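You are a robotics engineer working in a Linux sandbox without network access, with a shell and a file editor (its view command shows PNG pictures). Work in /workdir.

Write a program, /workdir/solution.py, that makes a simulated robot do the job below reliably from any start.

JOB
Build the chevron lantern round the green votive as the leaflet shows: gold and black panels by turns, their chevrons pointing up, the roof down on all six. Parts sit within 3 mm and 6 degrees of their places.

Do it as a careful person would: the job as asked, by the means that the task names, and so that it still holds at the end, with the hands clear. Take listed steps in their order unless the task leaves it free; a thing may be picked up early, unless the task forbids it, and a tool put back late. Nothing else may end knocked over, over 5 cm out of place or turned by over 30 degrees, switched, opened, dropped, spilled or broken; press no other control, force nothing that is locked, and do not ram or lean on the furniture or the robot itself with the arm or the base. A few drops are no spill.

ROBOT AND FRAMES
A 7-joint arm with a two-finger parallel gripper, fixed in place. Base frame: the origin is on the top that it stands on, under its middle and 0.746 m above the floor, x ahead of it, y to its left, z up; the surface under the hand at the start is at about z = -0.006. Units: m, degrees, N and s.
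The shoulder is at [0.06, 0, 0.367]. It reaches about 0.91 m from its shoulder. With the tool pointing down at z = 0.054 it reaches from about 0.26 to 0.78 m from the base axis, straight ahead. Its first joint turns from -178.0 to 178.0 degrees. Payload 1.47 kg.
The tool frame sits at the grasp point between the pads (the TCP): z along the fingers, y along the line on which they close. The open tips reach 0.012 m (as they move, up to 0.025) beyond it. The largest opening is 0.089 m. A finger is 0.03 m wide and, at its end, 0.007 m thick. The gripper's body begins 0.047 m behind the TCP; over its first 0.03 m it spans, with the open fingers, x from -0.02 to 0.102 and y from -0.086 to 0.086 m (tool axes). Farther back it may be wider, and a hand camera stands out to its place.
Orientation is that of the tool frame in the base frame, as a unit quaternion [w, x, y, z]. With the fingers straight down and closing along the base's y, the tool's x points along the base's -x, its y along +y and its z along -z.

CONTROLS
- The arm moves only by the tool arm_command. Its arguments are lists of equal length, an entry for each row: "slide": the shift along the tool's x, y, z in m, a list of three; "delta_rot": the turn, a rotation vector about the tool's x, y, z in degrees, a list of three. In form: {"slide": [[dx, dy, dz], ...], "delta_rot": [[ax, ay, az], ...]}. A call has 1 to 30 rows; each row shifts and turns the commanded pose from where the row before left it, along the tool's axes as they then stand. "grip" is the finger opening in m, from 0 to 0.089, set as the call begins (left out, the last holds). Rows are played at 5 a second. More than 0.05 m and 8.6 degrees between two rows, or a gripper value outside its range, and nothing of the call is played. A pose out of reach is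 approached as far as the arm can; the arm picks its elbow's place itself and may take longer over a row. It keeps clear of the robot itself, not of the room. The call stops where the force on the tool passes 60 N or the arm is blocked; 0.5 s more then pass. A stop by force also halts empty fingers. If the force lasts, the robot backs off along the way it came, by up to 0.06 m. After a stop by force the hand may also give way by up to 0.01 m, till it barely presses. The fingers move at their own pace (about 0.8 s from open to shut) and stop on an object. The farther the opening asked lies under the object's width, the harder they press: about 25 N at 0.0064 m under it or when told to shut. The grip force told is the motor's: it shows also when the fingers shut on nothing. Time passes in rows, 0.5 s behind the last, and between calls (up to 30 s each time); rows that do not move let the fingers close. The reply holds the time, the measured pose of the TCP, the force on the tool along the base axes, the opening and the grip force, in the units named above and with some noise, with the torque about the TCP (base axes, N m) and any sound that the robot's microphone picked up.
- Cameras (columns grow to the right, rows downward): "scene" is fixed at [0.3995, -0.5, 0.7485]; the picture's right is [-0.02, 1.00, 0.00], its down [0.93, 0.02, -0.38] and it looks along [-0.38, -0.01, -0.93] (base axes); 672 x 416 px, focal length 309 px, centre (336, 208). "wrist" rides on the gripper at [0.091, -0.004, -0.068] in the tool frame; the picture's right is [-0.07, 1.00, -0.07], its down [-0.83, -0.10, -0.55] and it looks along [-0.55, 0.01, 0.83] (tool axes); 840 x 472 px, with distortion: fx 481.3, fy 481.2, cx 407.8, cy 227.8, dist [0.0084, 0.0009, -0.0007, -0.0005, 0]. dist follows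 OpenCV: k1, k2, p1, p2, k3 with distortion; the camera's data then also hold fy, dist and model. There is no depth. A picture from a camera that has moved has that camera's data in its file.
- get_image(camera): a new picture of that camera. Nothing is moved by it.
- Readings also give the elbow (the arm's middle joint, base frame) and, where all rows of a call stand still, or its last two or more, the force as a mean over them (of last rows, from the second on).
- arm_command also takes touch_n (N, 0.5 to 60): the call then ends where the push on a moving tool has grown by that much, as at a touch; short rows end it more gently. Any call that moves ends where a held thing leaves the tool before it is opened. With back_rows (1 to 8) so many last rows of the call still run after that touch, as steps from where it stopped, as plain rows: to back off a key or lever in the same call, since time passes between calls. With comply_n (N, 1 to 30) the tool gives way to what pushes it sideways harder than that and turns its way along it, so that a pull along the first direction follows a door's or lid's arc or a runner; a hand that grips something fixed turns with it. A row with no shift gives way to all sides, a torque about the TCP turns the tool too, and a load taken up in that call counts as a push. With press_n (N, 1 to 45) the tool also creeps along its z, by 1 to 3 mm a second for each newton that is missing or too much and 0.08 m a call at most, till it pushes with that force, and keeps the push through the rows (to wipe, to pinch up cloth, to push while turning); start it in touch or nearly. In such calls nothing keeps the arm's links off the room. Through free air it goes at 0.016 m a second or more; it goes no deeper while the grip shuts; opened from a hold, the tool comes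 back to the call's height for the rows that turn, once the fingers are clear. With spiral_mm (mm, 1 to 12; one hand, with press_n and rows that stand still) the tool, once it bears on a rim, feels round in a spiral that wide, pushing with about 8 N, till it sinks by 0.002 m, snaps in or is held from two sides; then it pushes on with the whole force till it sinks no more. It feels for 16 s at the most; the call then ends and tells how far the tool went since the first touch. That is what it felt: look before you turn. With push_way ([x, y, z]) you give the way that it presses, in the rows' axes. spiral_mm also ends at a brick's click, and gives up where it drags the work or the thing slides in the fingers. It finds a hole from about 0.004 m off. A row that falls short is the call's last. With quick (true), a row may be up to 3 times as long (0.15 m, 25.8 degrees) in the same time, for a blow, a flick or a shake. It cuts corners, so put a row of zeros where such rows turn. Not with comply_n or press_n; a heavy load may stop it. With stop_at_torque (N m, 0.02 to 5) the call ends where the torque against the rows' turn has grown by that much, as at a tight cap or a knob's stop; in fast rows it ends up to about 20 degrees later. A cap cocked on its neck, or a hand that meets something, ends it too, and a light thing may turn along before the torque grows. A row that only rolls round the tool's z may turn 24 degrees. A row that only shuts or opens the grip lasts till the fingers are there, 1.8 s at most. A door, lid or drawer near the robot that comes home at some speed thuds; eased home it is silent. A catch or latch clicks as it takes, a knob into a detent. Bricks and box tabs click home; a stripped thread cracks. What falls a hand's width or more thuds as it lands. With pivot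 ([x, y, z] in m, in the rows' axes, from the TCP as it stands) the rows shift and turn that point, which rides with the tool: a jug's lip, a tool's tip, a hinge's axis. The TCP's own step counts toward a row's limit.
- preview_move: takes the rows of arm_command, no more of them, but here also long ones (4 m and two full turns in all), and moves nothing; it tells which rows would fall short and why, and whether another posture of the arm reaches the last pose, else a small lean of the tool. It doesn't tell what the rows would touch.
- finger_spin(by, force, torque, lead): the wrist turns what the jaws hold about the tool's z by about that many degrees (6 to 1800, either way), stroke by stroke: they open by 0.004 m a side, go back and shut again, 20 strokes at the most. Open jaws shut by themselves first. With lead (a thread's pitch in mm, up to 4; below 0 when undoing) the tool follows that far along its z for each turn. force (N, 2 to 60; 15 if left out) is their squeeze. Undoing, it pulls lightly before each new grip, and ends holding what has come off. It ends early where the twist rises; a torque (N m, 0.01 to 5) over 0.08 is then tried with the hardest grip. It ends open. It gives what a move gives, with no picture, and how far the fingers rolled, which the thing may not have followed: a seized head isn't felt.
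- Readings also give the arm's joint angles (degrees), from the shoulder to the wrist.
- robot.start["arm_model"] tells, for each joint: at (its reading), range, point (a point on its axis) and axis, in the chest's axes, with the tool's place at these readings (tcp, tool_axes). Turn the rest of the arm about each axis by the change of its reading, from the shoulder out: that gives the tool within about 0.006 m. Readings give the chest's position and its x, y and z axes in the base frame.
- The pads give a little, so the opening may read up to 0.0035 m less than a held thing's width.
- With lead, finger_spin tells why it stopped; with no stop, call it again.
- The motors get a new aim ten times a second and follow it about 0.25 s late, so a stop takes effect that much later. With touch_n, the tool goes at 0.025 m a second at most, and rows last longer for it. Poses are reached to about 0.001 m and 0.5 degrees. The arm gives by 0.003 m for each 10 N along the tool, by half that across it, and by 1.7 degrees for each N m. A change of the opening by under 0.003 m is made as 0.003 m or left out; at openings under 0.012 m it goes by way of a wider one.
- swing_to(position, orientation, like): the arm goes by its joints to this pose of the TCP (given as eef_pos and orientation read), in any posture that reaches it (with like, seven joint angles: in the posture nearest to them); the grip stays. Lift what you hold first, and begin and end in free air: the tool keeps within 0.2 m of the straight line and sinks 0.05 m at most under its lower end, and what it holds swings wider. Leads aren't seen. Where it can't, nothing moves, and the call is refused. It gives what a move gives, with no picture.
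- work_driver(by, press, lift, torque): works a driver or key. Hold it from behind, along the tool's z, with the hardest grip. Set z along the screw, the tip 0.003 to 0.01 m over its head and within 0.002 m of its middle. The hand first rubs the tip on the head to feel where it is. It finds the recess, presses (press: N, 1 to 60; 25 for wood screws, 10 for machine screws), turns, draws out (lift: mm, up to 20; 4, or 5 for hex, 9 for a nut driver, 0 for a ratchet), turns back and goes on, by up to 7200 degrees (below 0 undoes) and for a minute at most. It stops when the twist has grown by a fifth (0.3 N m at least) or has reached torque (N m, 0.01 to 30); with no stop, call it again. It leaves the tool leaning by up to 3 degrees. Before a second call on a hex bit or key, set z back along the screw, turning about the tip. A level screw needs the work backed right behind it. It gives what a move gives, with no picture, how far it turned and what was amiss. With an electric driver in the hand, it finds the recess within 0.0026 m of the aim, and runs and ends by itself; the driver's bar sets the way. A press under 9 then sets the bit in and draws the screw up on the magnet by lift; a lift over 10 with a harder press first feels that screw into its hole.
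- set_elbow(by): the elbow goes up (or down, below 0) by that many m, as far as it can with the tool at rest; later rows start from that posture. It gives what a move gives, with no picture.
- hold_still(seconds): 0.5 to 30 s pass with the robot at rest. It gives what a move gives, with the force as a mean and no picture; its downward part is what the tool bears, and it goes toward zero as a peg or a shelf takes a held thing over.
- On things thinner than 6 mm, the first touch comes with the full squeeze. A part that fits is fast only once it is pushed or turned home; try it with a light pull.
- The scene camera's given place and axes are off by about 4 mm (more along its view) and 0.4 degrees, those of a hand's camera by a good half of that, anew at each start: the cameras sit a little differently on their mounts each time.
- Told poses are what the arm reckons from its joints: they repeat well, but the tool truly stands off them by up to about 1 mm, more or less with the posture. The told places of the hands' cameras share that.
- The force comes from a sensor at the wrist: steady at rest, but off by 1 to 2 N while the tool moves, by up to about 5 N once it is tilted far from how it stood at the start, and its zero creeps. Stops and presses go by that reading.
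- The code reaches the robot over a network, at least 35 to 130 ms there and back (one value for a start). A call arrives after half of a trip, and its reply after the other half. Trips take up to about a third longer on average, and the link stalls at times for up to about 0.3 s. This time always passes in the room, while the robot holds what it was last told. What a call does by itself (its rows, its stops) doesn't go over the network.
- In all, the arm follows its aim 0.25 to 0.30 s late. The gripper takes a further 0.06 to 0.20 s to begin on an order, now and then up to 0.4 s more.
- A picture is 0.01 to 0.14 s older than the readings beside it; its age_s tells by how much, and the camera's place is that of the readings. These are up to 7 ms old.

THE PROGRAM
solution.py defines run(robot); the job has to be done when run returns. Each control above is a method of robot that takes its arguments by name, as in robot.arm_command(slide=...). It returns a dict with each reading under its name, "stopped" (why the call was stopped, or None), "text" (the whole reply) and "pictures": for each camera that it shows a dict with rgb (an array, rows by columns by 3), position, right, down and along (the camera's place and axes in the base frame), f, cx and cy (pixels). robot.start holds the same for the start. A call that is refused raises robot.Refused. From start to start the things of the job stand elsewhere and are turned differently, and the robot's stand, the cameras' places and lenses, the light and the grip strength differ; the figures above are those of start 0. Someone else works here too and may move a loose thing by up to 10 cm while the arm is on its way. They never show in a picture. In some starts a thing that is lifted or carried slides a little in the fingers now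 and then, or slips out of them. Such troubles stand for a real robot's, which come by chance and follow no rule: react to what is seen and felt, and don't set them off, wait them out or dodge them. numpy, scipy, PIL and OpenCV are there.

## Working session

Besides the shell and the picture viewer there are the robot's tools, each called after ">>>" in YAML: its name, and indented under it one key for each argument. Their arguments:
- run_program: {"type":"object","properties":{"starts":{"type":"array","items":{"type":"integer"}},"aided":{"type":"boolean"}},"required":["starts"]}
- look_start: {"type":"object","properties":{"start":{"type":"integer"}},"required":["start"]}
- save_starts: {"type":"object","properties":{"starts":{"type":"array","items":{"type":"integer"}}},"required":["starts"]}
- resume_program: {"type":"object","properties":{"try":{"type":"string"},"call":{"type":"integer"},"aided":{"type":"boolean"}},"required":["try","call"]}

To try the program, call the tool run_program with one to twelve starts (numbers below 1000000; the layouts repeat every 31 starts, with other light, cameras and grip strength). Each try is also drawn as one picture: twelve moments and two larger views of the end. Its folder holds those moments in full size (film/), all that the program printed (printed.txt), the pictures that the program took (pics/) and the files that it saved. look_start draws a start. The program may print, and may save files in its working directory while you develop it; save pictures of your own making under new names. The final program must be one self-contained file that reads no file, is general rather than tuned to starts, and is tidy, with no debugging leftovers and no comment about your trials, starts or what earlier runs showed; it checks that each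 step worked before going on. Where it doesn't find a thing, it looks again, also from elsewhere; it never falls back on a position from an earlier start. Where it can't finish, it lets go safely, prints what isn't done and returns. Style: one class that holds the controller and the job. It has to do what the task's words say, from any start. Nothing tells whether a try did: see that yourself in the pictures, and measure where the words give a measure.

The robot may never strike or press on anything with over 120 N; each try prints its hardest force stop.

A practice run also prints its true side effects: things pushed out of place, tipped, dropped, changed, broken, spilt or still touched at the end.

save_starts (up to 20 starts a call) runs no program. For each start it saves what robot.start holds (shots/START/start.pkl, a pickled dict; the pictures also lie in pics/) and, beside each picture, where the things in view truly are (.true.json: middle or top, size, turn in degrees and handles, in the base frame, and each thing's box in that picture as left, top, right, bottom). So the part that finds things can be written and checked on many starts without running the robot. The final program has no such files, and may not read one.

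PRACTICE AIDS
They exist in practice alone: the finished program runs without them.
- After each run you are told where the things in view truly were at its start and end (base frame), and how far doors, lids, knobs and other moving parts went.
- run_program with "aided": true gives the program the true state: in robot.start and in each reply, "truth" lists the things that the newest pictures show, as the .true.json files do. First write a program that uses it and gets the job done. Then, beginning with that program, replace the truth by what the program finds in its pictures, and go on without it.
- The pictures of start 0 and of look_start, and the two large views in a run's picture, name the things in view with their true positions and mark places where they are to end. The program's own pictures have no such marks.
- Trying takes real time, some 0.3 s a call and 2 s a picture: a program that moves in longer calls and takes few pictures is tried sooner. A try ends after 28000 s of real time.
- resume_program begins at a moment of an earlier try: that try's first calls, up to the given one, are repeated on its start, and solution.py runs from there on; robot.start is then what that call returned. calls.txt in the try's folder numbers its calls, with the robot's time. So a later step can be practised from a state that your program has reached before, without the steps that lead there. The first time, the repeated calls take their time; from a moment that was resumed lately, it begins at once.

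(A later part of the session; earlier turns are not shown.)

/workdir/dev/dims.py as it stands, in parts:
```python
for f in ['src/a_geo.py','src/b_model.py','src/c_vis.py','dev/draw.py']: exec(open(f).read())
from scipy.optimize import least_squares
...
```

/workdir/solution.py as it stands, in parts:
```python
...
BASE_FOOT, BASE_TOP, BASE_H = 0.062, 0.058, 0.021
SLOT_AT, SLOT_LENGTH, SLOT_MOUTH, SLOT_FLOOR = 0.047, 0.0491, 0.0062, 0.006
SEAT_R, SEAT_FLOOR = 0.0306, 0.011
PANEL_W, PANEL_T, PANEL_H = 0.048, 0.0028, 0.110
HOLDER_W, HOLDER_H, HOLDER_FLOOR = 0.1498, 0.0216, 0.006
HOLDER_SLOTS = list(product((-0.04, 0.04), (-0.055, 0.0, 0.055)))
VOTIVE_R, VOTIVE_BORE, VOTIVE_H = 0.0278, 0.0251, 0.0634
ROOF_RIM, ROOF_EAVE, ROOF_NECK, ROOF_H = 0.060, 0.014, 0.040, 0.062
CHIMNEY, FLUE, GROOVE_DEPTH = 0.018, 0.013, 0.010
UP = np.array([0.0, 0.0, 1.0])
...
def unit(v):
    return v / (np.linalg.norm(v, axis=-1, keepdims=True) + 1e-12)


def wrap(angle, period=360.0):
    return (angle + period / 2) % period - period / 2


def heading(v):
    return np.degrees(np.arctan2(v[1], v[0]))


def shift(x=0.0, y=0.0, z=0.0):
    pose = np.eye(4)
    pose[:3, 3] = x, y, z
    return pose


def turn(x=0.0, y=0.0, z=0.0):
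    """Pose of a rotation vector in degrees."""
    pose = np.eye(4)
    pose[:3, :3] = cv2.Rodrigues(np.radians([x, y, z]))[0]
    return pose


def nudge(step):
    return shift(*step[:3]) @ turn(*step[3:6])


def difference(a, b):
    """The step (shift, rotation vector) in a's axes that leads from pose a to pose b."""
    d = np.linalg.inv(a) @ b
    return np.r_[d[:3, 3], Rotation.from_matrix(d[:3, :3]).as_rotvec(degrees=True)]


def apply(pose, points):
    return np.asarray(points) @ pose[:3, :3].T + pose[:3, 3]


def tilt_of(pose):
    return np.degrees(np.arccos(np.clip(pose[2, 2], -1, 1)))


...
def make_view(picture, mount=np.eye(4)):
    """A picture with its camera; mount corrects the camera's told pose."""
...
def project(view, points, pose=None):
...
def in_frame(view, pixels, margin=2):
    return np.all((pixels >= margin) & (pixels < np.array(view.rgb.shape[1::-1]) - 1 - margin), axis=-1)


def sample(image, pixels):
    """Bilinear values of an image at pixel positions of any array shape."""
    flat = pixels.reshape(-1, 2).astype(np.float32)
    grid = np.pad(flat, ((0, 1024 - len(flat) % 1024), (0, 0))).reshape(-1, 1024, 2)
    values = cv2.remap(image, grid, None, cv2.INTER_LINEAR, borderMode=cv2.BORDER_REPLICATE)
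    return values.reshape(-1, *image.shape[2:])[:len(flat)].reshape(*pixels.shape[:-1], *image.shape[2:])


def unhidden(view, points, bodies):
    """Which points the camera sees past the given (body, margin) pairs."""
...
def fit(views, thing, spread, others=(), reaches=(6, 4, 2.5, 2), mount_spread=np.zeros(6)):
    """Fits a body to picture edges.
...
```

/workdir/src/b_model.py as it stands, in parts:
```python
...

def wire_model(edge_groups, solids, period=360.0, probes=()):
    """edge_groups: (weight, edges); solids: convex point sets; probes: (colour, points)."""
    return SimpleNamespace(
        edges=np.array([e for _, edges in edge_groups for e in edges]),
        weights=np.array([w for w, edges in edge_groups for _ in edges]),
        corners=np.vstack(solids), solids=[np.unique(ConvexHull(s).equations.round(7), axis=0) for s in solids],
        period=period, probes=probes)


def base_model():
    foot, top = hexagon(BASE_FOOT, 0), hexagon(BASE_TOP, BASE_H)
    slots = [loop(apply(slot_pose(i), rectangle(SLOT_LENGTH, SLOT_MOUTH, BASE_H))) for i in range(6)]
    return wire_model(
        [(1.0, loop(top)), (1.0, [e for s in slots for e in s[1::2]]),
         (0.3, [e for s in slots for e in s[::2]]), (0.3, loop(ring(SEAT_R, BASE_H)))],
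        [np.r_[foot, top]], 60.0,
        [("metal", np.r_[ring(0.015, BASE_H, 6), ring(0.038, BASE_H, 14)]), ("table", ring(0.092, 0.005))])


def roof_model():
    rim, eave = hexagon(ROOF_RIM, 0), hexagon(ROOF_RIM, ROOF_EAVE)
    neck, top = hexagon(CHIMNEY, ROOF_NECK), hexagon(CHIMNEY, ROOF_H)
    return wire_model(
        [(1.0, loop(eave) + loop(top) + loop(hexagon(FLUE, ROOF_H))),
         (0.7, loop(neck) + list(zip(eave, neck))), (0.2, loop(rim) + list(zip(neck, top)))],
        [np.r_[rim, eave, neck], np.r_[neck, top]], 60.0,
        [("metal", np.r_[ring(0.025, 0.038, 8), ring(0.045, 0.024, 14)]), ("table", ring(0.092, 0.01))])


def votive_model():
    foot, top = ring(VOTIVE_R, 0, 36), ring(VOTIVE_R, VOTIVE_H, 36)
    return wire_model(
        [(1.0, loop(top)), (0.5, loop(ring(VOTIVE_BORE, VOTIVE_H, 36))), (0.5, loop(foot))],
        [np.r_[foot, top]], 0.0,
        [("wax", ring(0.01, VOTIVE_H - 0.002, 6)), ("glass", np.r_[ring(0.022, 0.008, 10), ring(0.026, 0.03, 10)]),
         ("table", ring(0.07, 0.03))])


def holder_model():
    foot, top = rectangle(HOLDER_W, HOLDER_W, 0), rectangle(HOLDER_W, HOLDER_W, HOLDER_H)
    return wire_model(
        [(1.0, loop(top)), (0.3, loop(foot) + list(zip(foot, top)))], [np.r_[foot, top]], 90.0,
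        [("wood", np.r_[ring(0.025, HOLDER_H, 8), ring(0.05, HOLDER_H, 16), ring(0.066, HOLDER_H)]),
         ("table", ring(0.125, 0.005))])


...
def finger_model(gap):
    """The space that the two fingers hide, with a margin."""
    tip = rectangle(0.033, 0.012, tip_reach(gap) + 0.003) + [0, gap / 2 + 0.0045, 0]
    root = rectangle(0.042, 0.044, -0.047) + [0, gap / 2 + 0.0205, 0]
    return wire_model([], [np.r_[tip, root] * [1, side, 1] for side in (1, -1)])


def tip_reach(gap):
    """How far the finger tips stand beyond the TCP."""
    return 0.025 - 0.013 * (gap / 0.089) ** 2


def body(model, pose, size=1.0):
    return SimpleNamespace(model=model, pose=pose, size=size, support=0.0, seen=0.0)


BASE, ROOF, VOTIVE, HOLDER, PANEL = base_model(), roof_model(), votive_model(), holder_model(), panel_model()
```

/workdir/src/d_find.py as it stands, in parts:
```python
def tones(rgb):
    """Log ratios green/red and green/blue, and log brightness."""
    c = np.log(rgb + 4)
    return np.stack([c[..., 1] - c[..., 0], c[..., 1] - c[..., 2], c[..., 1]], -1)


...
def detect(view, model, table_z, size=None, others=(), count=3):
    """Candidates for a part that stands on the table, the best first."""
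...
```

```bash
cd /workdir; python3 - <<'E'
s=open('src/b_model.py').read()
s=s.replace('''    """How far the finger tips stand beyond the TCP."""
    return 0.025 - 0.013 * (gap / 0.089) ** 2''','''    """How far the finger tips stand beyond the TCP; they swing on links."""
    return np.sqrt(0.055 ** 2 - (gap / 2 - 0.0093) ** 2) - 0.0302''')
open('src/b_model.py','w').write(s)
E
cat > src/f_ctl.py <<'E'
# ---------------------------------------------------------------- controller and job

MODELS = {"base": BASE, "votive": VOTIVE, "holder": HOLDER, "roof": ROOF}
ROW_GRAIN = np.array([1e-4] * 3 + [0.1] * 3)  # resolution of a row of arm_command
LOOKOUT_Z = 0.34  # above the leaflets
CLEAR_H = 0.145  # above the tallest part of the kit


def hand_pose(position, facing, lean=0.0):
    """Fingers down with the camera looking toward facing; lean tips the fingers the other way."""
    return shift(*position) @ turn(z=facing) @ turn(y=180.0 + lean)


class LanternBuilder:
    def __init__(self, robot):
        self.robot = robot
        start = robot.start
        model, chest = start["arm_model"], shift(*start["chest position"])
        chest[:3, :3] = np.transpose(start["chest axes"])
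        self.joint_points = apply(chest, model["point"])
        self.joint_axes = unit(model["axis"] @ chest[:3, :3].T)
        self.joint_zero, self.joint_range = np.array(model["at"]), np.array(model["range"])
        self.tool_zero = chest @ shift(*model["tcp"])
        self.tool_zero[:3, :3] = Rotation.from_matrix(chest[:3, :3] @ np.transpose(model["tool_axes"])).as_matrix()
        self.shoulder = self.joint_points[0]
        self.read(start)
        self.tool[:3, :3] = self.tool_zero[:3, :3]
        self.aim = self.tool.copy()
        self.camera_on_tool = np.linalg.inv(self.tool) @ make_view(start["pictures"]["wrist"]).told
        self.mount = np.eye(4)
        self.table_z, self.size = -0.005, None
        self.parts = {}  # name: body
        self.racked = {}  # holder slot: (colour, pose on the holder)
        self.standing = {}  # base slot: (colour, pose on the base)
        self.seated = False

    # -- arm

    def read(self, reply):
        self.tool = shift(*reply["eef_pos"])
        self.tool[:3, :3] = Rotation.from_quat(np.roll(reply["orientation"], -1)).as_matrix()
        self.joints, self.force = np.array(reply["joint angles"]), np.array(reply["force"])
        self.gap = reply["finger_gap"]
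        self.reply = reply  #DBG
        if reply["stopped"] or 'sound' in reply: log('   STOP t%.0f' % reply['time'], (reply["stopped"] or '')[:70], reply.get('sound'))  #DBG
        return reply["stopped"]

    def forward(self, joints):
        """Tool pose, joint points and joint axes at the given joint angles."""
        pose, points, axes = np.eye(4), [], []
        for point, axis, angle in zip(self.joint_points, self.joint_axes, joints - self.joint_zero):
            points.append(apply(pose, point))
            axes.append(pose[:3, :3] @ axis)
            pose = pose @ shift(*point) @ turn(*axis * angle) @ shift(*-point)
        return pose @ self.tool_zero, np.array(points), np.array(axes)

    def bearing(self, pose):
        return heading(pose[:3, 3] - self.shoulder)

    def radius(self, pose):
        return np.linalg.norm((pose[:3, 3] - self.shoulder)[:2])

    def twist(self, pose):
        """The hand's turn from the middle of the wrist's range, where the camera faces the robot."""
        return wrap(heading(pose[:3, 1]) + 90 - self.bearing(pose))

    def posture(self, pose):
        """The elbow-up joint angles for a tool pose, or None where it is out of easy reach."""
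        low = np.maximum(self.joint_range[:, 0] + 3, [-170, -90, -40, 34, -80, -90, -170])
        high = np.minimum(self.joint_range[:, 1] - 3, [170, 110, 40, 178, 80, 170, 170])
        joints = np.array([self.bearing(pose), 15, 0, 105, 0, 55, -self.twist(pose)])
        ease = np.array([1, 1, 0.2, 1, 0.4, 1, 1])
        for _ in range(40):
            now, points, axes = self.forward(joints)
            miss = (difference(now, pose).reshape(2, 3) @ now[:3, :3].T * [[1], [np.radians(0.3)]]).ravel()
            if np.linalg.norm(miss) < 5e-4:
                return joints
            slope = np.r_[np.cross(axes, now[:3, 3] - points).T, 0.3 * axes.T] * ease
            step = ease * np.degrees(slope.T @ np.linalg.solve(slope @ slope.T + 1e-5 * np.eye(6), miss))
            joints = np.clip(joints + step * min(1.0, 20 / np.abs(step).max()), low, high)
        return None

    def reaches(self, *poses):
        return all(self.posture(pose) is not None for pose in poses)

    def swing(self, pose):
        """Goes to a pose by the joints, ending with the elbow up."""
        joints = self.posture(pose)
        if joints is None:
            raise RuntimeError("a needed pose is out of reach")
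        quaternion = np.roll(Rotation.from_matrix(pose[:3, :3]).as_quat(), 1)
        stopped = self.read(self.robot.swing_to(
            position=pose[:3, 3].tolist(), orientation=quaternion.tolist(), like=joints.tolist()))
        self.aim = self.tool if stopped else pose

    def move(self, *poses, speed=0.2, spin=40.0, rest=0, **options):
        """Moves in straight lines through the poses; tells why it stopped short, if it did."""
        path = [self.aim]
        for pose in poses:
            begin, step = path[-1], difference(path[-1], pose)
            count = int(max(np.linalg.norm(step[:3]) / speed, np.linalg.norm(step[3:]) / spin) * 5) + 1
            path += [begin @ nudge(step * (i + 1) / count) for i in range(count)]
        path += [path[-1]] * rest
        for first in range(1, len(path), 30):
            rows, passed = [], []
            for pose in path[first:first + 30]:
                row = np.round(difference(self.aim, pose) / ROW_GRAIN) * ROW_GRAIN
                rows.append(row.round(4).tolist())
                passed += [self.aim @ nudge(row * t) for t in np.linspace(0, 1, 41)]
                self.aim = passed[-1]
            stopped = self.read(self.robot.arm_command(
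                slide=[r[:3] for r in rows], delta_rot=[r[3:] for r in rows], **options))
            if stopped:
                self.aim = min(passed, key=lambda p: np.linalg.norm((p - self.tool) * [0.05, 0.05, 0.05, 1]))
                return stopped
        return None

    def grip(self, opening):
        self.move(rest=2, grip=float(np.clip(opening, 0, 0.089)))

    def travel(self, pose, hang=0.025, **options):
        """Up, across and down to a pose; hang is how far the load reaches below the TCP."""
        height = max(self.table_z + CLEAR_H + hang, pose[2, 3], self.aim[2, 3])
        begin, end = (shift(z=height - p[2, 3]) @ p for p in (self.aim, pose))
        roll = self.twist(end) + self.bearing(end) - self.twist(begin) - self.bearing(begin)
        tip = np.r_[0, 0, 0, difference(begin, turn(z=-roll) @ end)[3:]]
        way = []
        for t in np.linspace(0, 1, int(abs(roll) / 45) + 2):
            way.append(turn(z=roll * t) @ begin @ nudge(tip * t))
            way[-1][:3, 3] = begin[:3, 3] * (1 - t) + end[:3, 3] * t
        return self.move(*way, pose, rest=2, **options)

    # -- seeing

    def look(self):
        """A picture from the hand camera, whose pose also tells the tool's to more digits."""
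        view = make_view(self.robot.get_image(camera="wrist")["pictures"]["wrist"], self.mount)
        self.tool = view.told @ np.linalg.inv(self.camera_on_tool)
        view.hiding = [body(finger_model(self.gap), self.tool)]
        log('  look t%.0f' % self.reply['time'], 'aim err', mm(difference(self.aim, self.tool)), self.joints)  #DBG
        return view

    def panels(self, name):
        """The panels that stand in the holder or in the base, by slot."""
        slots = self.racked if name == "holder" else self.standing
        return {i: body(PANEL, self.parts[name].pose @ pose, self.size) for i, (_, pose) in slots.items()}

    def scenery(self, *without):
        """Every known body but the named parts and the panels named as (part, slot)."""
        things = dict(self.parts)
        for name in ("holder", "base"):
            things.update({(name, i): panel for i, panel in self.panels(name).items()})
        return [thing for key, thing in things.items() if key not in without]

    def lookout(self, pose):
        """The hand's pose for a look at a place from high above."""
        radius = np.clip(self.radius(pose) - 0.045, 0.33, 0.62)
        lean = np.clip(26 + np.degrees(np.arctan2(self.radius(pose) - radius - 0.045, 0.43)), 0, 48)
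        place = apply(turn(z=self.bearing(pose)), [radius, 0, 0]) + [*self.shoulder[:2], LOOKOUT_Z]
        return hand_pose(place, self.bearing(pose) + 180, lean)

    def candidates(self, view, name):
        """What looks like the named part in a picture, apart from the other known parts."""
        found = detect(view, MODELS[name], self.table_z, self.size, count=4)
        log('  cand', name, [(t.pose[:2, 3].round(3).tolist(), round(float(t.score), 2), round(float(t.support), 2)) for t in found])  #DBG
        taken = [part.pose[:2, 3] for key, part in self.parts.items() if key != name]
        return [t for t in found if t.score > 0.2 and (
            t.support > 0.8 or all(np.linalg.norm(t.pose[:2, 3] - p) > 0.05 for p in taken))]

    def overviews(self, name):
        """Pictures in which to search for a part: where it was, from the scene camera, and all round."""
        known = self.parts.get(name) or self.parts.get("base")
        perch = self.lookout(known.pose) if known else self.aim
        self.travel(perch)
        yield self.look()
        yield make_view(self.robot.get_image(camera="scene")["pictures"]["scene"])
        place = apply(turn(z=self.bearing(perch)), [min(self.radius(perch), 0.52), 0, 0])
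        place += [*self.shoulder[:2], LOOKOUT_Z]
        for twist in (140, 70, 0, -70, -140):
            self.travel(hand_pose(place, self.bearing(perch) + 180 + twist))
            yield self.look()

    def search(self, name):
        """Finds a part on the table, confirming it with a look from above."""
        tried = []
        for view in self.overviews(name):
            for thing in self.candidates(view, name)[:2]:
                if not (view.hiding and thing.score > 0.7 and thing.support > 0.78):
                    if any(np.linalg.norm(thing.pose[:3, 3] - p) < 0.04 for p in tried):
                        continue
                    tried.append(thing.pose[:3, 3])
                    self.travel(self.lookout(thing.pose))
                    thing = next(iter(self.candidates(self.look(), name)), None)
                if thing and thing.score > 0.4 and thing.support > MODELS[name].enough:
                    log('found', name, show(thing))  #DBG
                    return self.note(name, thing)
        raise RuntimeError(f"the {name} was not found")

    def note(self, name, thing):
        self.parts[name] = thing
        if name == "base" and self.seated:
            self.parts["votive"] = body(VOTIVE, thing.pose @ shift(z=SEAT_FLOOR * self.size), self.size)
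        return thing

    def refit(self, view, name):
        """Refines the pose of a part on the table; False where it is not in its known place."""
        known = self.parts[name]
        spread = [0.004, 0.004, 0.0005, 0, 0, 3 if known.model.period else 0, 0]
        thing = fit([view], known, spread, self.scenery(name), (10, 6, 4, 2.5, 2))
        log('  refit', name, show(thing), 'moved', mm(difference(known.pose, thing.pose)))  #DBG
        if thing.support < known.model.enough or thing.seen < 0.25:
            return False
        self.note(name, thing)
        return True

    def hover(self, name, plan, hang=0.025, **options):
        """Goes to the pose that plan() gives for a part, and sees that the part is still there."""
        for _ in range(5):
            self.travel(plan(), hang, **options)
            view = self.look()
            if self.refit(view, name):
                return view
            self.search(name)
        raise RuntimeError(f"the {name} cannot be located")

    def calibrate(self):
        """Measures the kit's size, the table's height and the camera's mount from views of the base."""
        for _ in range(3):
            base = self.search("base")
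            inward = max(0.0, self.radius(base.pose) - 0.66)
            views = []
            for height, twist, lean in ((0.26, 0, 15), (0.18, -100, 0), (0.18, 100, 0), (0.17, 0, 0)):
                above = base.pose[:3, 3] + apply(turn(z=self.bearing(base.pose)), [-inward, 0, height])
                self.travel(hand_pose(above, self.bearing(base.pose) + 180 + twist, lean))
                views.append(self.look())
            base = fit(views[:1], base, [0.01, 0.01, 0.005, 0, 0, 3, 0.03], reaches=(10, 6, 3))
            base = fit(views, base, [0.01, 0.01, 0.01, 0, 0, 3, 0.05], (), (14, 10, 7, 4, 2.5, 2, 2),
                       [0.003] * 3 + [0.3] * 3)
            log('calib', show(base), mm(difference(np.eye(4), base.mount)))  #DBG
            if base.support > 0.75:
                self.mount, self.size, self.table_z = base.mount, base.size, base.pose[2, 3]
                self.note("base", base)
                return
        raise RuntimeError("the base cannot be measured")

    def slots(self, name):
        """The poses of upright panels in the slots of the holder or the base, in that part's axes."""
        if name == "holder":
            return [shift(*np.multiply([x, y, HOLDER_FLOOR], self.size)) for x, y in HOLDER_SLOTS]
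        return [turn(z=60.0 * i) @ shift(0, SLOT_AT * self.size, SLOT_FLOOR * self.size) for i in range(6)]

    def see_panel(self, views, name, slot):
        """The best fit of a panel in a slot, where it may lean either way."""
        upright = self.parts[name].pose @ self.slots(name)[slot]
        fits = [fit(views, body(PANEL, upright @ shift(z=0.007) @ turn(x=lean) @ shift(z=-0.007), self.size),
                    [0.001, 0.0002, 0.0004, 0.7, 0.1, 0.4, 0], self.scenery((name, slot)), (5, 3, 2))
                for lean in (-2.6, 0, 2.6)]
        log('   panel', name, slot, [(round(float(f.support), 2), round(float(difference(upright, f.pose)[3]), 1)) for f in fits], 'seen %.2f' % fits[0].seen)  #DBG
        return max(fits, key=lambda panel: panel.support)

    def survey_holder(self):
        """Sees which way the holder's slots run and which panel stands in which."""
        holder = self.search("holder")
        views = [self.hover("holder", lambda: self.lookout(self.parts["holder"].pose))]
        holder, layouts = self.parts["holder"], []
        for pose in (holder.pose, holder.pose @ turn(z=90)):
            holder.pose, self.racked = pose, {}
            layouts.append((pose, [self.see_panel(views, "holder", i) for i in range(6)]))
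        holder.pose, panels = max(layouts, key=lambda layout: sum(p.support for p in layout[1]))
        yellow = [yellowness(views[0], p, [q for q in panels if q is not p]) for p in panels]
        log('yellow', np.round(yellow, 2))  #DBG
        for rank, i in enumerate(np.argsort(yellow)):
            self.racked[int(i)] = ("black" if rank < 3 else "gold", np.linalg.inv(holder.pose) @ panels[i].pose)

    # -- votive

    def votive_grasp(self):
        pose = self.parts["votive"].pose
        for lean in (0, 8, -8, 16, -16, 24, 32, 40):
            hand = hand_pose(pose[:3, 3] + (VOTIVE_H * self.size - 0.02) * UP, self.bearing(pose) + 180, lean)
            hand = hand @ shift(z=-0.008)
            if self.reaches(hand, shift(z=0.15) @ hand):
                return hand
        raise RuntimeError("the votive is out of reach")

    def place_votive(self):
        self.search("votive")
        self.hover("votive", lambda: shift(z=0.09) @ self.votive_grasp(), grip=0.089)
        grasp = self.votive_grasp()
        self.move(shift(z=0.045) @ grasp, grip=0.08)
        self.move(grasp, speed=0.025, touch_n=4)
        self.grip(0)
        held = np.linalg.inv(self.tool) @ shift(*self.parts["votive"].pose[:3, 3]) @ turn(z=self.bearing(grasp))
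        log('votive gap', self.gap, self.force, mm(difference(grasp, self.tool)))  #DBG

        def over_seat(height):
            base = self.parts["base"].pose
            return shift(*base[:3, 3] + height * UP) @ turn(z=self.bearing(base)) @ np.linalg.inv(held)

        self.travel(over_seat(0.1), 0.07)
        view = self.look()
        self.parts["votive"] = body(VOTIVE, self.tool @ held, self.size)
        self.refit(view, "base")
        votive = fit([view], self.parts["votive"], [0.001, 0.001, 0.003, 0.2, 2, 0, 0], (), (12, 8, 4, 3))
        log('held votive', show(votive), mm(difference(self.tool @ held, votive.pose)))  #DBG
        self.move(over_seat(BASE_H * self.size + 0.012), speed=0.1)
        self.move(over_seat(0.0), speed=0.01, touch_n=5)
        log('votive down at', mm(difference(self.parts["base"].pose, self.tool @ held)) / self.size)  #DBG
        self.grip(0.08)
        self.move(shift(z=0.1) @ self.aim, speed=0.1, rest=2)
        self.seated = True
        self.note("base", self.parts["base"])
        view = self.look()
        self.refit(view, "base")
        votive = fit([view], self.parts["votive"], [0.003, 0.003, 0.003, 0, 0, 0, 0])
        log('seated votive', show(votive), mm(difference(self.parts["base"].pose, votive.pose)))  #DBG

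    # -- panels

    def facing_robot(self, pose):
        """Of a panel's two like poses, the one whose x axis suits the wrist best."""
        return min((pose, pose @ turn(z=180)), key=lambda p: abs(self.twist(p @ turn(x=180))))

    def pick_panel(self, slot):
        """Takes a panel by its faces out of the holder; gives its pose in the hand."""
        hold = shift(z=PANEL_H * self.size - 0.008) @ turn(x=180)

        def upright():
            return self.facing_robot(self.parts["holder"].pose @ self.slots("holder")[slot])

        self.travel(shift(z=0.09) @ upright() @ hold, grip=0.03)
        self.swing(self.aim)
        view = self.hover("holder", lambda: shift(z=0.06) @ upright() @ hold)
        panel = self.see_panel([view], "holder", slot)
        log('yellow', self.racked[slot][0], yellowness(view, panel, []))  #DBG
        foot = upright() @ shift(x=difference(upright(), panel.pose @ hold)[0])
        self.move(shift(z=0.04) @ foot @ hold, grip=0.024)
        self.move(foot @ hold, speed=0.025, touch_n=3)
        self.grip(0)
        held = np.linalg.inv(self.tool) @ foot
        log('panel gap', self.gap, self.force, mm(difference(foot @ hold, self.tool)))  #DBG
        self.move(shift(z=0.025) @ self.aim, speed=0.03)
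        del self.racked[slot]
        return held

    def insert_panel(self, slot, held, colour):
        """Puts the panel's corner on the camera's side into the slot, slides it to the end, and lowers the rest."""
        corner = shift(x=PANEL_W * self.size / 2)
        depth = (BASE_H - SLOT_FLOOR) * self.size

        def hand(along, height, tip=0.0, out=0.0):
            seat = self.parts["base"].pose @ self.slots("base")[slot] @ shift(y=out)
            panel = self.facing_robot(seat) @ corner @ shift(along, 0, depth + height) @ turn(y=tip)
            return panel @ np.linalg.inv(held @ corner)

        self.travel(hand(0, 0.025, 0, 0.02), PANEL_H * self.size)
        view = self.look()
        panel = fit([view], body(PANEL, self.tool @ held, self.size), [0.001, 0.001, 0.0003, 0.5, 0.3, 0.3, 0], (), (6, 4, 2.5))
        log('held panel', show(panel), mm(difference(self.tool @ held, panel.pose)))  #DBG
        view.hiding.append(panel)
        self.refit(view, "base")
        self.move(hand(-0.002, 0.02, 5), hand(-0.002, 0.005, 5), speed=0.04, spin=15, rest=1)
        s = self.move(hand(-0.002, -0.0025, 5), speed=0.006, touch_n=3, rest=1)
        log(' B', s and 'STOP', self.force, mm(difference(self.aim, self.tool)))  #DBG
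        self.move(hand(0.0015, -0.0025, 5), speed=0.006)
        log(' C', self.force, mm(difference(self.aim, self.tool)))  #DBG
        self.move(hand(0.0015, -0.007, 2), hand(0, -0.011, 0), hand(0, -depth - 0.005), speed=0.006, spin=5, touch_n=4)
        log(' down at', mm(difference(hand(0, -depth), self.tool)), self.force)  #DBG
        self.grip(0.02)
        self.move(shift(z=0.06) @ self.aim, speed=0.08, rest=2)
        self.standing[slot] = (colour, self.slots("base")[slot])
        view = self.look()
        self.refit(view, "base")
        panel = self.see_panel([view], "base", slot)
        self.standing[slot] = (colour, np.linalg.inv(self.parts["base"].pose) @ panel.pose)
        log('stands', mm(difference(self.slots("base")[slot], self.standing[slot][1])))  #DBG

    # -- roof

    def roof_grasp(self):
        pose = self.parts["roof"].pose
        facing = self.bearing(pose) + 180 + wrap(heading(pose[:3, 0]) - self.bearing(pose), 60)
        for lean in (0, 8, -8, 16, -16, 24, 32, 40):
            slant = np.sin(np.radians(lean))
            tips = apply(turn(z=facing), [-0.012 * slant, 0, ROOF_NECK * self.size + 0.003 + 0.014 * abs(slant)])
            hand = hand_pose(pose[:3, 3] + tips, facing, lean) @ shift(z=-tip_reach(2 * CHIMNEY * self.size))
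            if self.reaches(hand, shift(z=0.15) @ hand):
                log('roof lean', lean)  #DBG
                return hand
        raise RuntimeError("the roof is out of reach")

    def place_roof(self):
        self.search("roof")
        self.hover("roof", lambda: shift(z=0.08) @ self.roof_grasp(), grip=0.06)
        grasp = self.roof_grasp()
        self.move(shift(z=0.035) @ grasp)
        self.move(grasp, speed=0.025, touch_n=4)
        self.grip(0)
        held = np.linalg.inv(self.tool) @ self.parts["roof"].pose
        log('roof gap', self.gap, self.force, mm(difference(grasp, self.tool)))  #DBG
        top = (SLOT_FLOOR + PANEL_H) * self.size

        def hand(height):
            options = [self.parts["base"].pose @ turn(z=60.0 * i) @ shift(z=top + height) @ np.linalg.inv(held) for i in range(6)]
            return min(options, key=lambda p: abs(self.twist(p)))

        self.travel(hand(0.03), 0.08)
        view = self.look()
        roof = fit([view], body(ROOF, self.tool @ held, self.size), [0.003, 0.003, 0.003, 2, 2, 2, 0], (), (14, 10, 6, 4, 3))
        log('held roof', show(roof), mm(difference(self.tool @ held, roof.pose)))  #DBG
        held = np.linalg.inv(self.tool) @ roof.pose
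        self.move(hand(0.006), speed=0.05, rest=1)
        self.move(hand(-0.018), speed=0.006, touch_n=5)
        log('roof down at', mm(difference(hand(0), self.tool)), self.force)  #DBG
        self.grip(0.06)
        self.move(shift(z=0.08) @ self.aim, speed=0.08, rest=2)
        view = self.look()
        roof = fit([view], body(ROOF, hand(-GROOVE_DEPTH * self.size) @ held, self.size), [0.003, 0.003, 0.003, 2, 2, 2, 0], (), (14, 10, 6, 4, 3))
        log('roof sits', show(roof), mm(difference(hand(0) @ held, roof.pose)))  #DBG

    # -- the job

    def build(self):
        self.move(shift(z=LOOKOUT_Z + 0.05 - self.aim[2, 3]) @ self.aim)
        inward = apply(turn(z=self.bearing(self.aim)), [min(0.0, 0.4 - self.radius(self.aim)), 0, 0])
        self.move(shift(*inward) @ self.aim)
        self.swing(hand_pose(self.aim[:3, 3], self.bearing(self.aim) + 180, 35))
        self.calibrate()
        self.place_votive()
        self.survey_holder()
        for colour, slots in (("gold", (0, 2, 4)), ("black", (1, 3, 5))):
            for slot in slots:
                source = next(i for i, (c, _) in self.racked.items() if c == colour)
                self.insert_panel(slot, self.pick_panel(source), colour)
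        self.place_roof()


def run(robot):
    LanternBuilder(robot).build()
E
cat >> src/d_find.py <<'E'
def yellowness(view, panel, others):
    """How much yellower than neutral the plain band along a panel's top looks (log red/blue)."""
    band = [(x, y, PANEL_H - z) for x in np.linspace(-0.021, 0.021, 12)
            for y, z in [(0, 0), *product((-PANEL_T / 2, PANEL_T / 2), (0.003, 0.006, 0.009))]]
    points = apply(panel.pose, np.array(band) * panel.size)
    pixels = project(view, points)
    keep = in_frame(view, pixels) & unhidden(view, points, [(panel, -0.0001), *((o, 0.001) for o in [*others, *view.hiding])])
    if not keep.any():
        return 0.0
    values = tones(sample(view.rgb, pixels[keep]))
    return float(np.median(values[:, 1] - values[:, 0]))


E
python3 - <<'E'
s=open('/workdir/src/b_model.py').read()
s=s.replace("period=360.0, probes=()):","period=360.0, enough=0.5, probes=()):").replace("period=period, probes=probes","period=period, enough=enough, probes=probes")
s=s.replace("[np.r_[foot, top]], 60.0,","[np.r_[foot, top]], 60.0, 0.7,").replace("np.r_[neck, top]], 60.0,","np.r_[neck, top]], 60.0, 0.66,").replace("[np.r_[foot, top]], 0.0,","[np.r_[foot, top]], 0.0, 0.5,").replace("[np.r_[foot, top]], 90.0,","[np.r_[foot, top]], 90.0, 0.6,")
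open('/workdir/src/b_model.py','w').write(s)
E
cat > dev/dbg.py <<'E'


import pickle, traceback
np.set_printoptions(suppress=True, linewidth=200)
LOG = []
def log(*a): LOG.append(' '.join(' '.join(str(x).split()) if i else str(x) for i, x in enumerate(a)))
def mm(d): return (d * [1000, 1000, 1000, 1, 1, 1]).round(2)
def show(b): return '%s yaw %.2f tilt %.2f k %.4f sup %.2f seen %.2f rms %.2f'%(np.round(b.pose[:3,3]*1000,1),heading(b.pose[:3,0]),tilt_of(b.pose),b.size,b.support,b.seen,getattr(b,'rms',0))
class Rec:
    def __init__(s, r): s.r = r; s.start = r.start; s.Refused = r.Refused; s.calls = [('start', {}, s.pack(r.start))]
    def pack(s, o):
        o = dict(o); o['pictures'] = {k: {**v, 'rgb': cv2.imencode('.png', np.asarray(v['rgb']))[1]} for k, v in o.get('pictures', {}).items()}; return o
    def __getattr__(s, n):
        def f(**kw):
            try: o = getattr(s.r, n)(**kw)
            except s.Refused as e:
                s.calls.append((n, kw, str(e))); log('REFUSED', n, e); raise
            s.calls.append((n, kw, s.pack(o)))
            if n == 'get_image': log('#%d %s' % (len(s.calls) - 1, kw['camera']))
            return o
        return f
_run = run
def run(robot):
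    r = Rec(robot)
    try: _run(r)
    except Exception:
        log(traceback.format_exc()); print(traceback.format_exc()[-300:])
    open('log.txt', 'w').write('\n'.join(LOG) + '\n'); pickle.dump(r.calls, open('rec.pkl', 'wb'))
E
cat > mk.sh <<'E'
#!/bin/bash
cd /workdir
if [ "$1" = final ]; then cat src/[a-z]_*.py | grep -v '#DBG' > solution.py; else cat src/[a-z]_*.py dev/dbg.py $1 > solution.py; fi
python3 -c "import solution"
E
chmod +x mk.sh; ./mk.sh
```

```text
(no output)
```

>>> run_program:
  starts: [0]
  aided: true

```text
start 0: the program ran to its end; ended at 2 s after 3 calls; force stops 0; side effects: none; picture: runs/010_start0/film.png
truly, at the start (base frame, m): green votive middle [0.17, -0.257, 0.028], turned 17.0 degrees; gold chevron panel middle [0.35, -0.455, 0.06], turned 164.0 degrees; black chevron panel middle [0.416, -0.535, 0.06], turned 164.0 degrees; gold chevron panel middle [0.334, -0.512, 0.06], turned 164.0 degrees; black chevron panel middle [0.4, -0.592, 0.06], turned 164.0 degrees; gold chevron panel middle [0.432, -0.478, 0.06], turned 164.0 degrees; black chevron panel middle [0.318, -0.569, 0.06], turned 164.0 degrees; lantern roof middle [-0.086, -0.379, 0.027], turned 25.0 degrees; lantern base middle [0.207, -0.43, 0.005], turned 140.0 degrees; lantern leaflet middle [0.052, -0.7, 0.12], turned 142.0 degrees; panel holder middle [0.376, -0.521, 0.006], turned 164.0 degrees
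truly, at the end (base frame, m): green votive middle [0.17, -0.257, 0.028], turned 17.0 degrees; gold chevron panel middle [0.35, -0.455, 0.06], turned 164.0 degrees; black chevron panel middle [0.416, -0.535, 0.06], turned 164.0 degrees; gold chevron panel middle [0.334, -0.512, 0.06], turned 164.0 degrees; black chevron panel middle [0.4, -0.592, 0.06], turned 164.0 degrees; gold chevron panel middle [0.432, -0.478, 0.06], turned 164.0 degrees; black chevron panel middle [0.318, -0.569, 0.06], turned 164.0 degrees; lantern roof middle [-0.086, -0.379, 0.027], turned 25.0 degrees; lantern base middle [0.207, -0.43, 0.005], turned 140.0 degrees
o = getattr(s.r, n)(**kw)
             ~~~~~~~~~~~~~~~^^^^^^
           ~~~~~~~~~~~~^^
Refused: it found no way there; nothing moved
```

```bash
cd /workdir; grep -v '^  look' $(ls -d runs/* | tail -1)/log.txt | cut -c1-170 | head -150
```

```text
REFUSED swing_to it found no way there; nothing moved
Traceback (most recent call last):
  File "solution.py", line 888, in run
    try: _run(r)
         ~~~~^^^
  File "solution.py", line 863, in run
    LanternBuilder(robot).build()
    ~~~~~~~~~~~~~~~~~~~~~~~~~~~^^
  File "solution.py", line 851, in build
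    self.swing(hand_pose(self.aim[:3, 3], self.bearing(self.aim) + 180, 35))
    ~~~~~~~~~~^^^^^^^^^^^^^^^^^^^^^^^^^^^^^^^^^^^^^^^^^^^^^^^^^^^^^^^^^^^^^^
  File "solution.py", line 516, in swing
    stopped = self.read(self.robot.swing_to(
                        ~~~~~~~~~~~~~~~~~~~^
  File "solution.py", line 878, in f
    try: o = getattr(s.r, n)(**kw)
             ~~~~~~~~~~~~~~~^^^^^^
Refused: it found no way there; nothing moved
```

```bash
cd /workdir && ls && cat mk.sh && wc -l src/*.py dev/*.py && cat src/a_geo.py src/b_model.py
```

```text
dev
mk.sh
mont.py
pics
runs
shots
solution.py
src
start0
tmp
#!/bin/bash
cd /workdir
if [ "$1" = final ]; then cat src/[a-z]_*.py | grep -v '#DBG' > solution.py; else cat src/[a-z]_*.py dev/dbg.py $1 > solution.py; fi
python3 -c "import solution"
   97 src/a_geo.py
   72 src/b_model.py
  146 src/c_vis.py
  109 src/d_find.py
  439 src/f_ctl.py
   50 dev/base.py
    7 dev/common.py
   28 dev/dbg.py
   56 dev/dims.py
   17 dev/draw.py
   21 dev/e1.py
   32 dev/e2.py
   21 dev/e3.py
   24 dev/e4.py
   25 dev/e5.py
   34 dev/kin.py
   16 dev/t1.py
   13 dev/t2.py
   14 dev/t3.py
   13 dev/vis0.py
 1234 total
"""Builds the chevron lantern: votive, three gold panels, three black panels, roof.

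Parts are proposed by colour and then located by fitting wire models to the edges in the
hand camera's pictures. Poses are 4 x 4 matrices in the base frame; lengths are in m.
"""
from itertools import product
from types import SimpleNamespace

import cv2
import numpy as np
from scipy.spatial import ConvexHull
from scipy.spatial.transform import Rotation

# Dimensions of the kit at size 1; its actual size is measured.
BASE_FOOT, BASE_TOP, BASE_H = 0.062, 0.058, 0.021
SLOT_AT, SLOT_LENGTH, SLOT_MOUTH, SLOT_FLOOR = 0.047, 0.0491, 0.0062, 0.006
SEAT_R, SEAT_FLOOR = 0.0306, 0.011
PANEL_W, PANEL_T, PANEL_H = 0.048, 0.0028, 0.110
HOLDER_W, HOLDER_H, HOLDER_FLOOR = 0.1498, 0.0216, 0.006
HOLDER_SLOTS = list(product((-0.04, 0.04), (-0.055, 0.0, 0.055)))
VOTIVE_R, VOTIVE_BORE, VOTIVE_H = 0.0278, 0.0251, 0.0634
ROOF_RIM, ROOF_EAVE, ROOF_NECK, ROOF_H = 0.060, 0.014, 0.040, 0.062
CHIMNEY, FLUE, GROOVE_DEPTH = 0.018, 0.013, 0.010

UP = np.array([0.0, 0.0, 1.0])


# ---------------------------------------------------------------- geometry

def unit(v):
    return v / (np.linalg.norm(v, axis=-1, keepdims=True) + 1e-12)


def wrap(angle, period=360.0):
    return (angle + period / 2) % period - period / 2


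def heading(v):
    return np.degrees(np.arctan2(v[1], v[0]))


def shift(x=0.0, y=0.0, z=0.0):
    pose = np.eye(4)
    pose[:3, 3] = x, y, z
    return pose


def turn(x=0.0, y=0.0, z=0.0):
    """Pose of a rotation vector in degrees."""
    pose = np.eye(4)
    pose[:3, :3] = cv2.Rodrigues(np.radians([x, y, z]))[0]
    return pose


def nudge(step):
    return shift(*step[:3]) @ turn(*step[3:6])


def difference(a, b):
    """The step (shift, rotation vector) in a's axes that leads from pose a to pose b."""
    d = np.linalg.inv(a) @ b
    return np.r_[d[:3, 3], Rotation.from_matrix(d[:3, :3]).as_rotvec(degrees=True)]


def apply(pose, points):
    return np.asarray(points) @ pose[:3, :3].T + pose[:3, 3]


def tilt_of(pose):
    return np.degrees(np.arccos(np.clip(pose[2, 2], -1, 1)))


def ring(radius, z, n=24):
    a = np.arange(n) * 2 * np.pi / n
    return np.c_[radius * np.cos(a), radius * np.sin(a), np.full(n, z)]


def hexagon(apothem, z):
    return ring(apothem / np.cos(np.pi / 6), z, 6)


def rectangle(length, width, z):
    return np.array([[-1, -1, 0], [1, -1, 0], [1, 1, 0], [-1, 1, 0]]) * [length / 2, width / 2, 0] + z * UP


def loop(points):
    return list(zip(points, np.roll(points, -1, axis=0)))


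def prism(lower, upper):
    return loop(lower) + loop(upper) + list(zip(lower, upper))


def slot_pose(i):
    return turn(z=60.0 * i) @ shift(y=SLOT_AT)


# ---------------------------------------------------------------- wire models

def wire_model(edge_groups, solids, period=360.0, enough=0.5, probes=()):
    """edge_groups: (weight, edges); solids: convex point sets; probes: (colour, points)."""
    return SimpleNamespace(
        edges=np.array([e for _, edges in edge_groups for e in edges]),
        weights=np.array([w for w, edges in edge_groups for _ in edges]),
        corners=np.vstack(solids), solids=[np.unique(ConvexHull(s).equations.round(7), axis=0) for s in solids],
        period=period, enough=enough, probes=probes)


def base_model():
    foot, top = hexagon(BASE_FOOT, 0), hexagon(BASE_TOP, BASE_H)
    slots = [loop(apply(slot_pose(i), rectangle(SLOT_LENGTH, SLOT_MOUTH, BASE_H))) for i in range(6)]
    return wire_model(
        [(1.0, loop(top)), (1.0, [e for s in slots for e in s[1::2]]),
         (0.3, [e for s in slots for e in s[::2]]), (0.3, loop(ring(SEAT_R, BASE_H)))],
        [np.r_[foot, top]], 60.0, 0.7,
        [("metal", np.r_[ring(0.015, BASE_H, 6), ring(0.038, BASE_H, 14)]), ("table", ring(0.092, 0.005))])


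def roof_model():
    rim, eave = hexagon(ROOF_RIM, 0), hexagon(ROOF_RIM, ROOF_EAVE)
    neck, top = hexagon(CHIMNEY, ROOF_NECK), hexagon(CHIMNEY, ROOF_H)
    return wire_model(
        [(1.0, loop(eave) + loop(top) + loop(hexagon(FLUE, ROOF_H))),
         (0.7, loop(neck) + list(zip(eave, neck))), (0.2, loop(rim) + list(zip(neck, top)))],
        [np.r_[rim, eave, neck], np.r_[neck, top]], 60.0, 0.66,
        [("metal", np.r_[ring(0.025, 0.038, 8), ring(0.045, 0.024, 14)]), ("table", ring(0.092, 0.01))])


def votive_model():
    foot, top = ring(VOTIVE_R, 0, 36), ring(VOTIVE_R, VOTIVE_H, 36)
    return wire_model(
        [(1.0, loop(top)), (0.5, loop(ring(VOTIVE_BORE, VOTIVE_H, 36))), (0.5, loop(foot))],
        [np.r_[foot, top]], 0.0, 0.5,
        [("wax", ring(0.01, VOTIVE_H - 0.002, 6)), ("glass", np.r_[ring(0.022, 0.008, 10), ring(0.026, 0.03, 10)]),
         ("table", ring(0.07, 0.03))])


def holder_model():
    foot, top = rectangle(HOLDER_W, HOLDER_W, 0), rectangle(HOLDER_W, HOLDER_W, HOLDER_H)
    return wire_model(
        [(1.0, loop(top)), (0.3, loop(foot) + list(zip(foot, top)))], [np.r_[foot, top]], 90.0, 0.6,
        [("wood", np.r_[ring(0.025, HOLDER_H, 8), ring(0.05, HOLDER_H, 16), ring(0.066, HOLDER_H)]),
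         ("table", ring(0.125, 0.005))])


def panel_model():
    foot, top = rectangle(PANEL_W, PANEL_T, 0), rectangle(PANEL_W, PANEL_T, PANEL_H)
    return wire_model([(1.0, prism(foot, top))], [np.r_[foot, top]], 180.0)


def finger_model(gap):
    """The space that the two fingers hide, with a margin."""
    tip = rectangle(0.033, 0.012, tip_reach(gap) + 0.003) + [0, gap / 2 + 0.0045, 0]
    root = rectangle(0.042, 0.044, -0.047) + [0, gap / 2 + 0.0205, 0]
    return wire_model([], [np.r_[tip, root] * [1, side, 1] for side in (1, -1)])


def tip_reach(gap):
    """How far the finger tips stand beyond the TCP; they swing on links."""
    return np.sqrt(0.055 ** 2 - (gap / 2 - 0.0093) ** 2) - 0.0302


def body(model, pose, size=1.0):
    return SimpleNamespace(model=model, pose=pose, size=size, support=0.0, seen=0.0)


BASE, ROOF, VOTIVE, HOLDER, PANEL = base_model(), roof_model(), votive_model(), holder_model(), panel_model()
```

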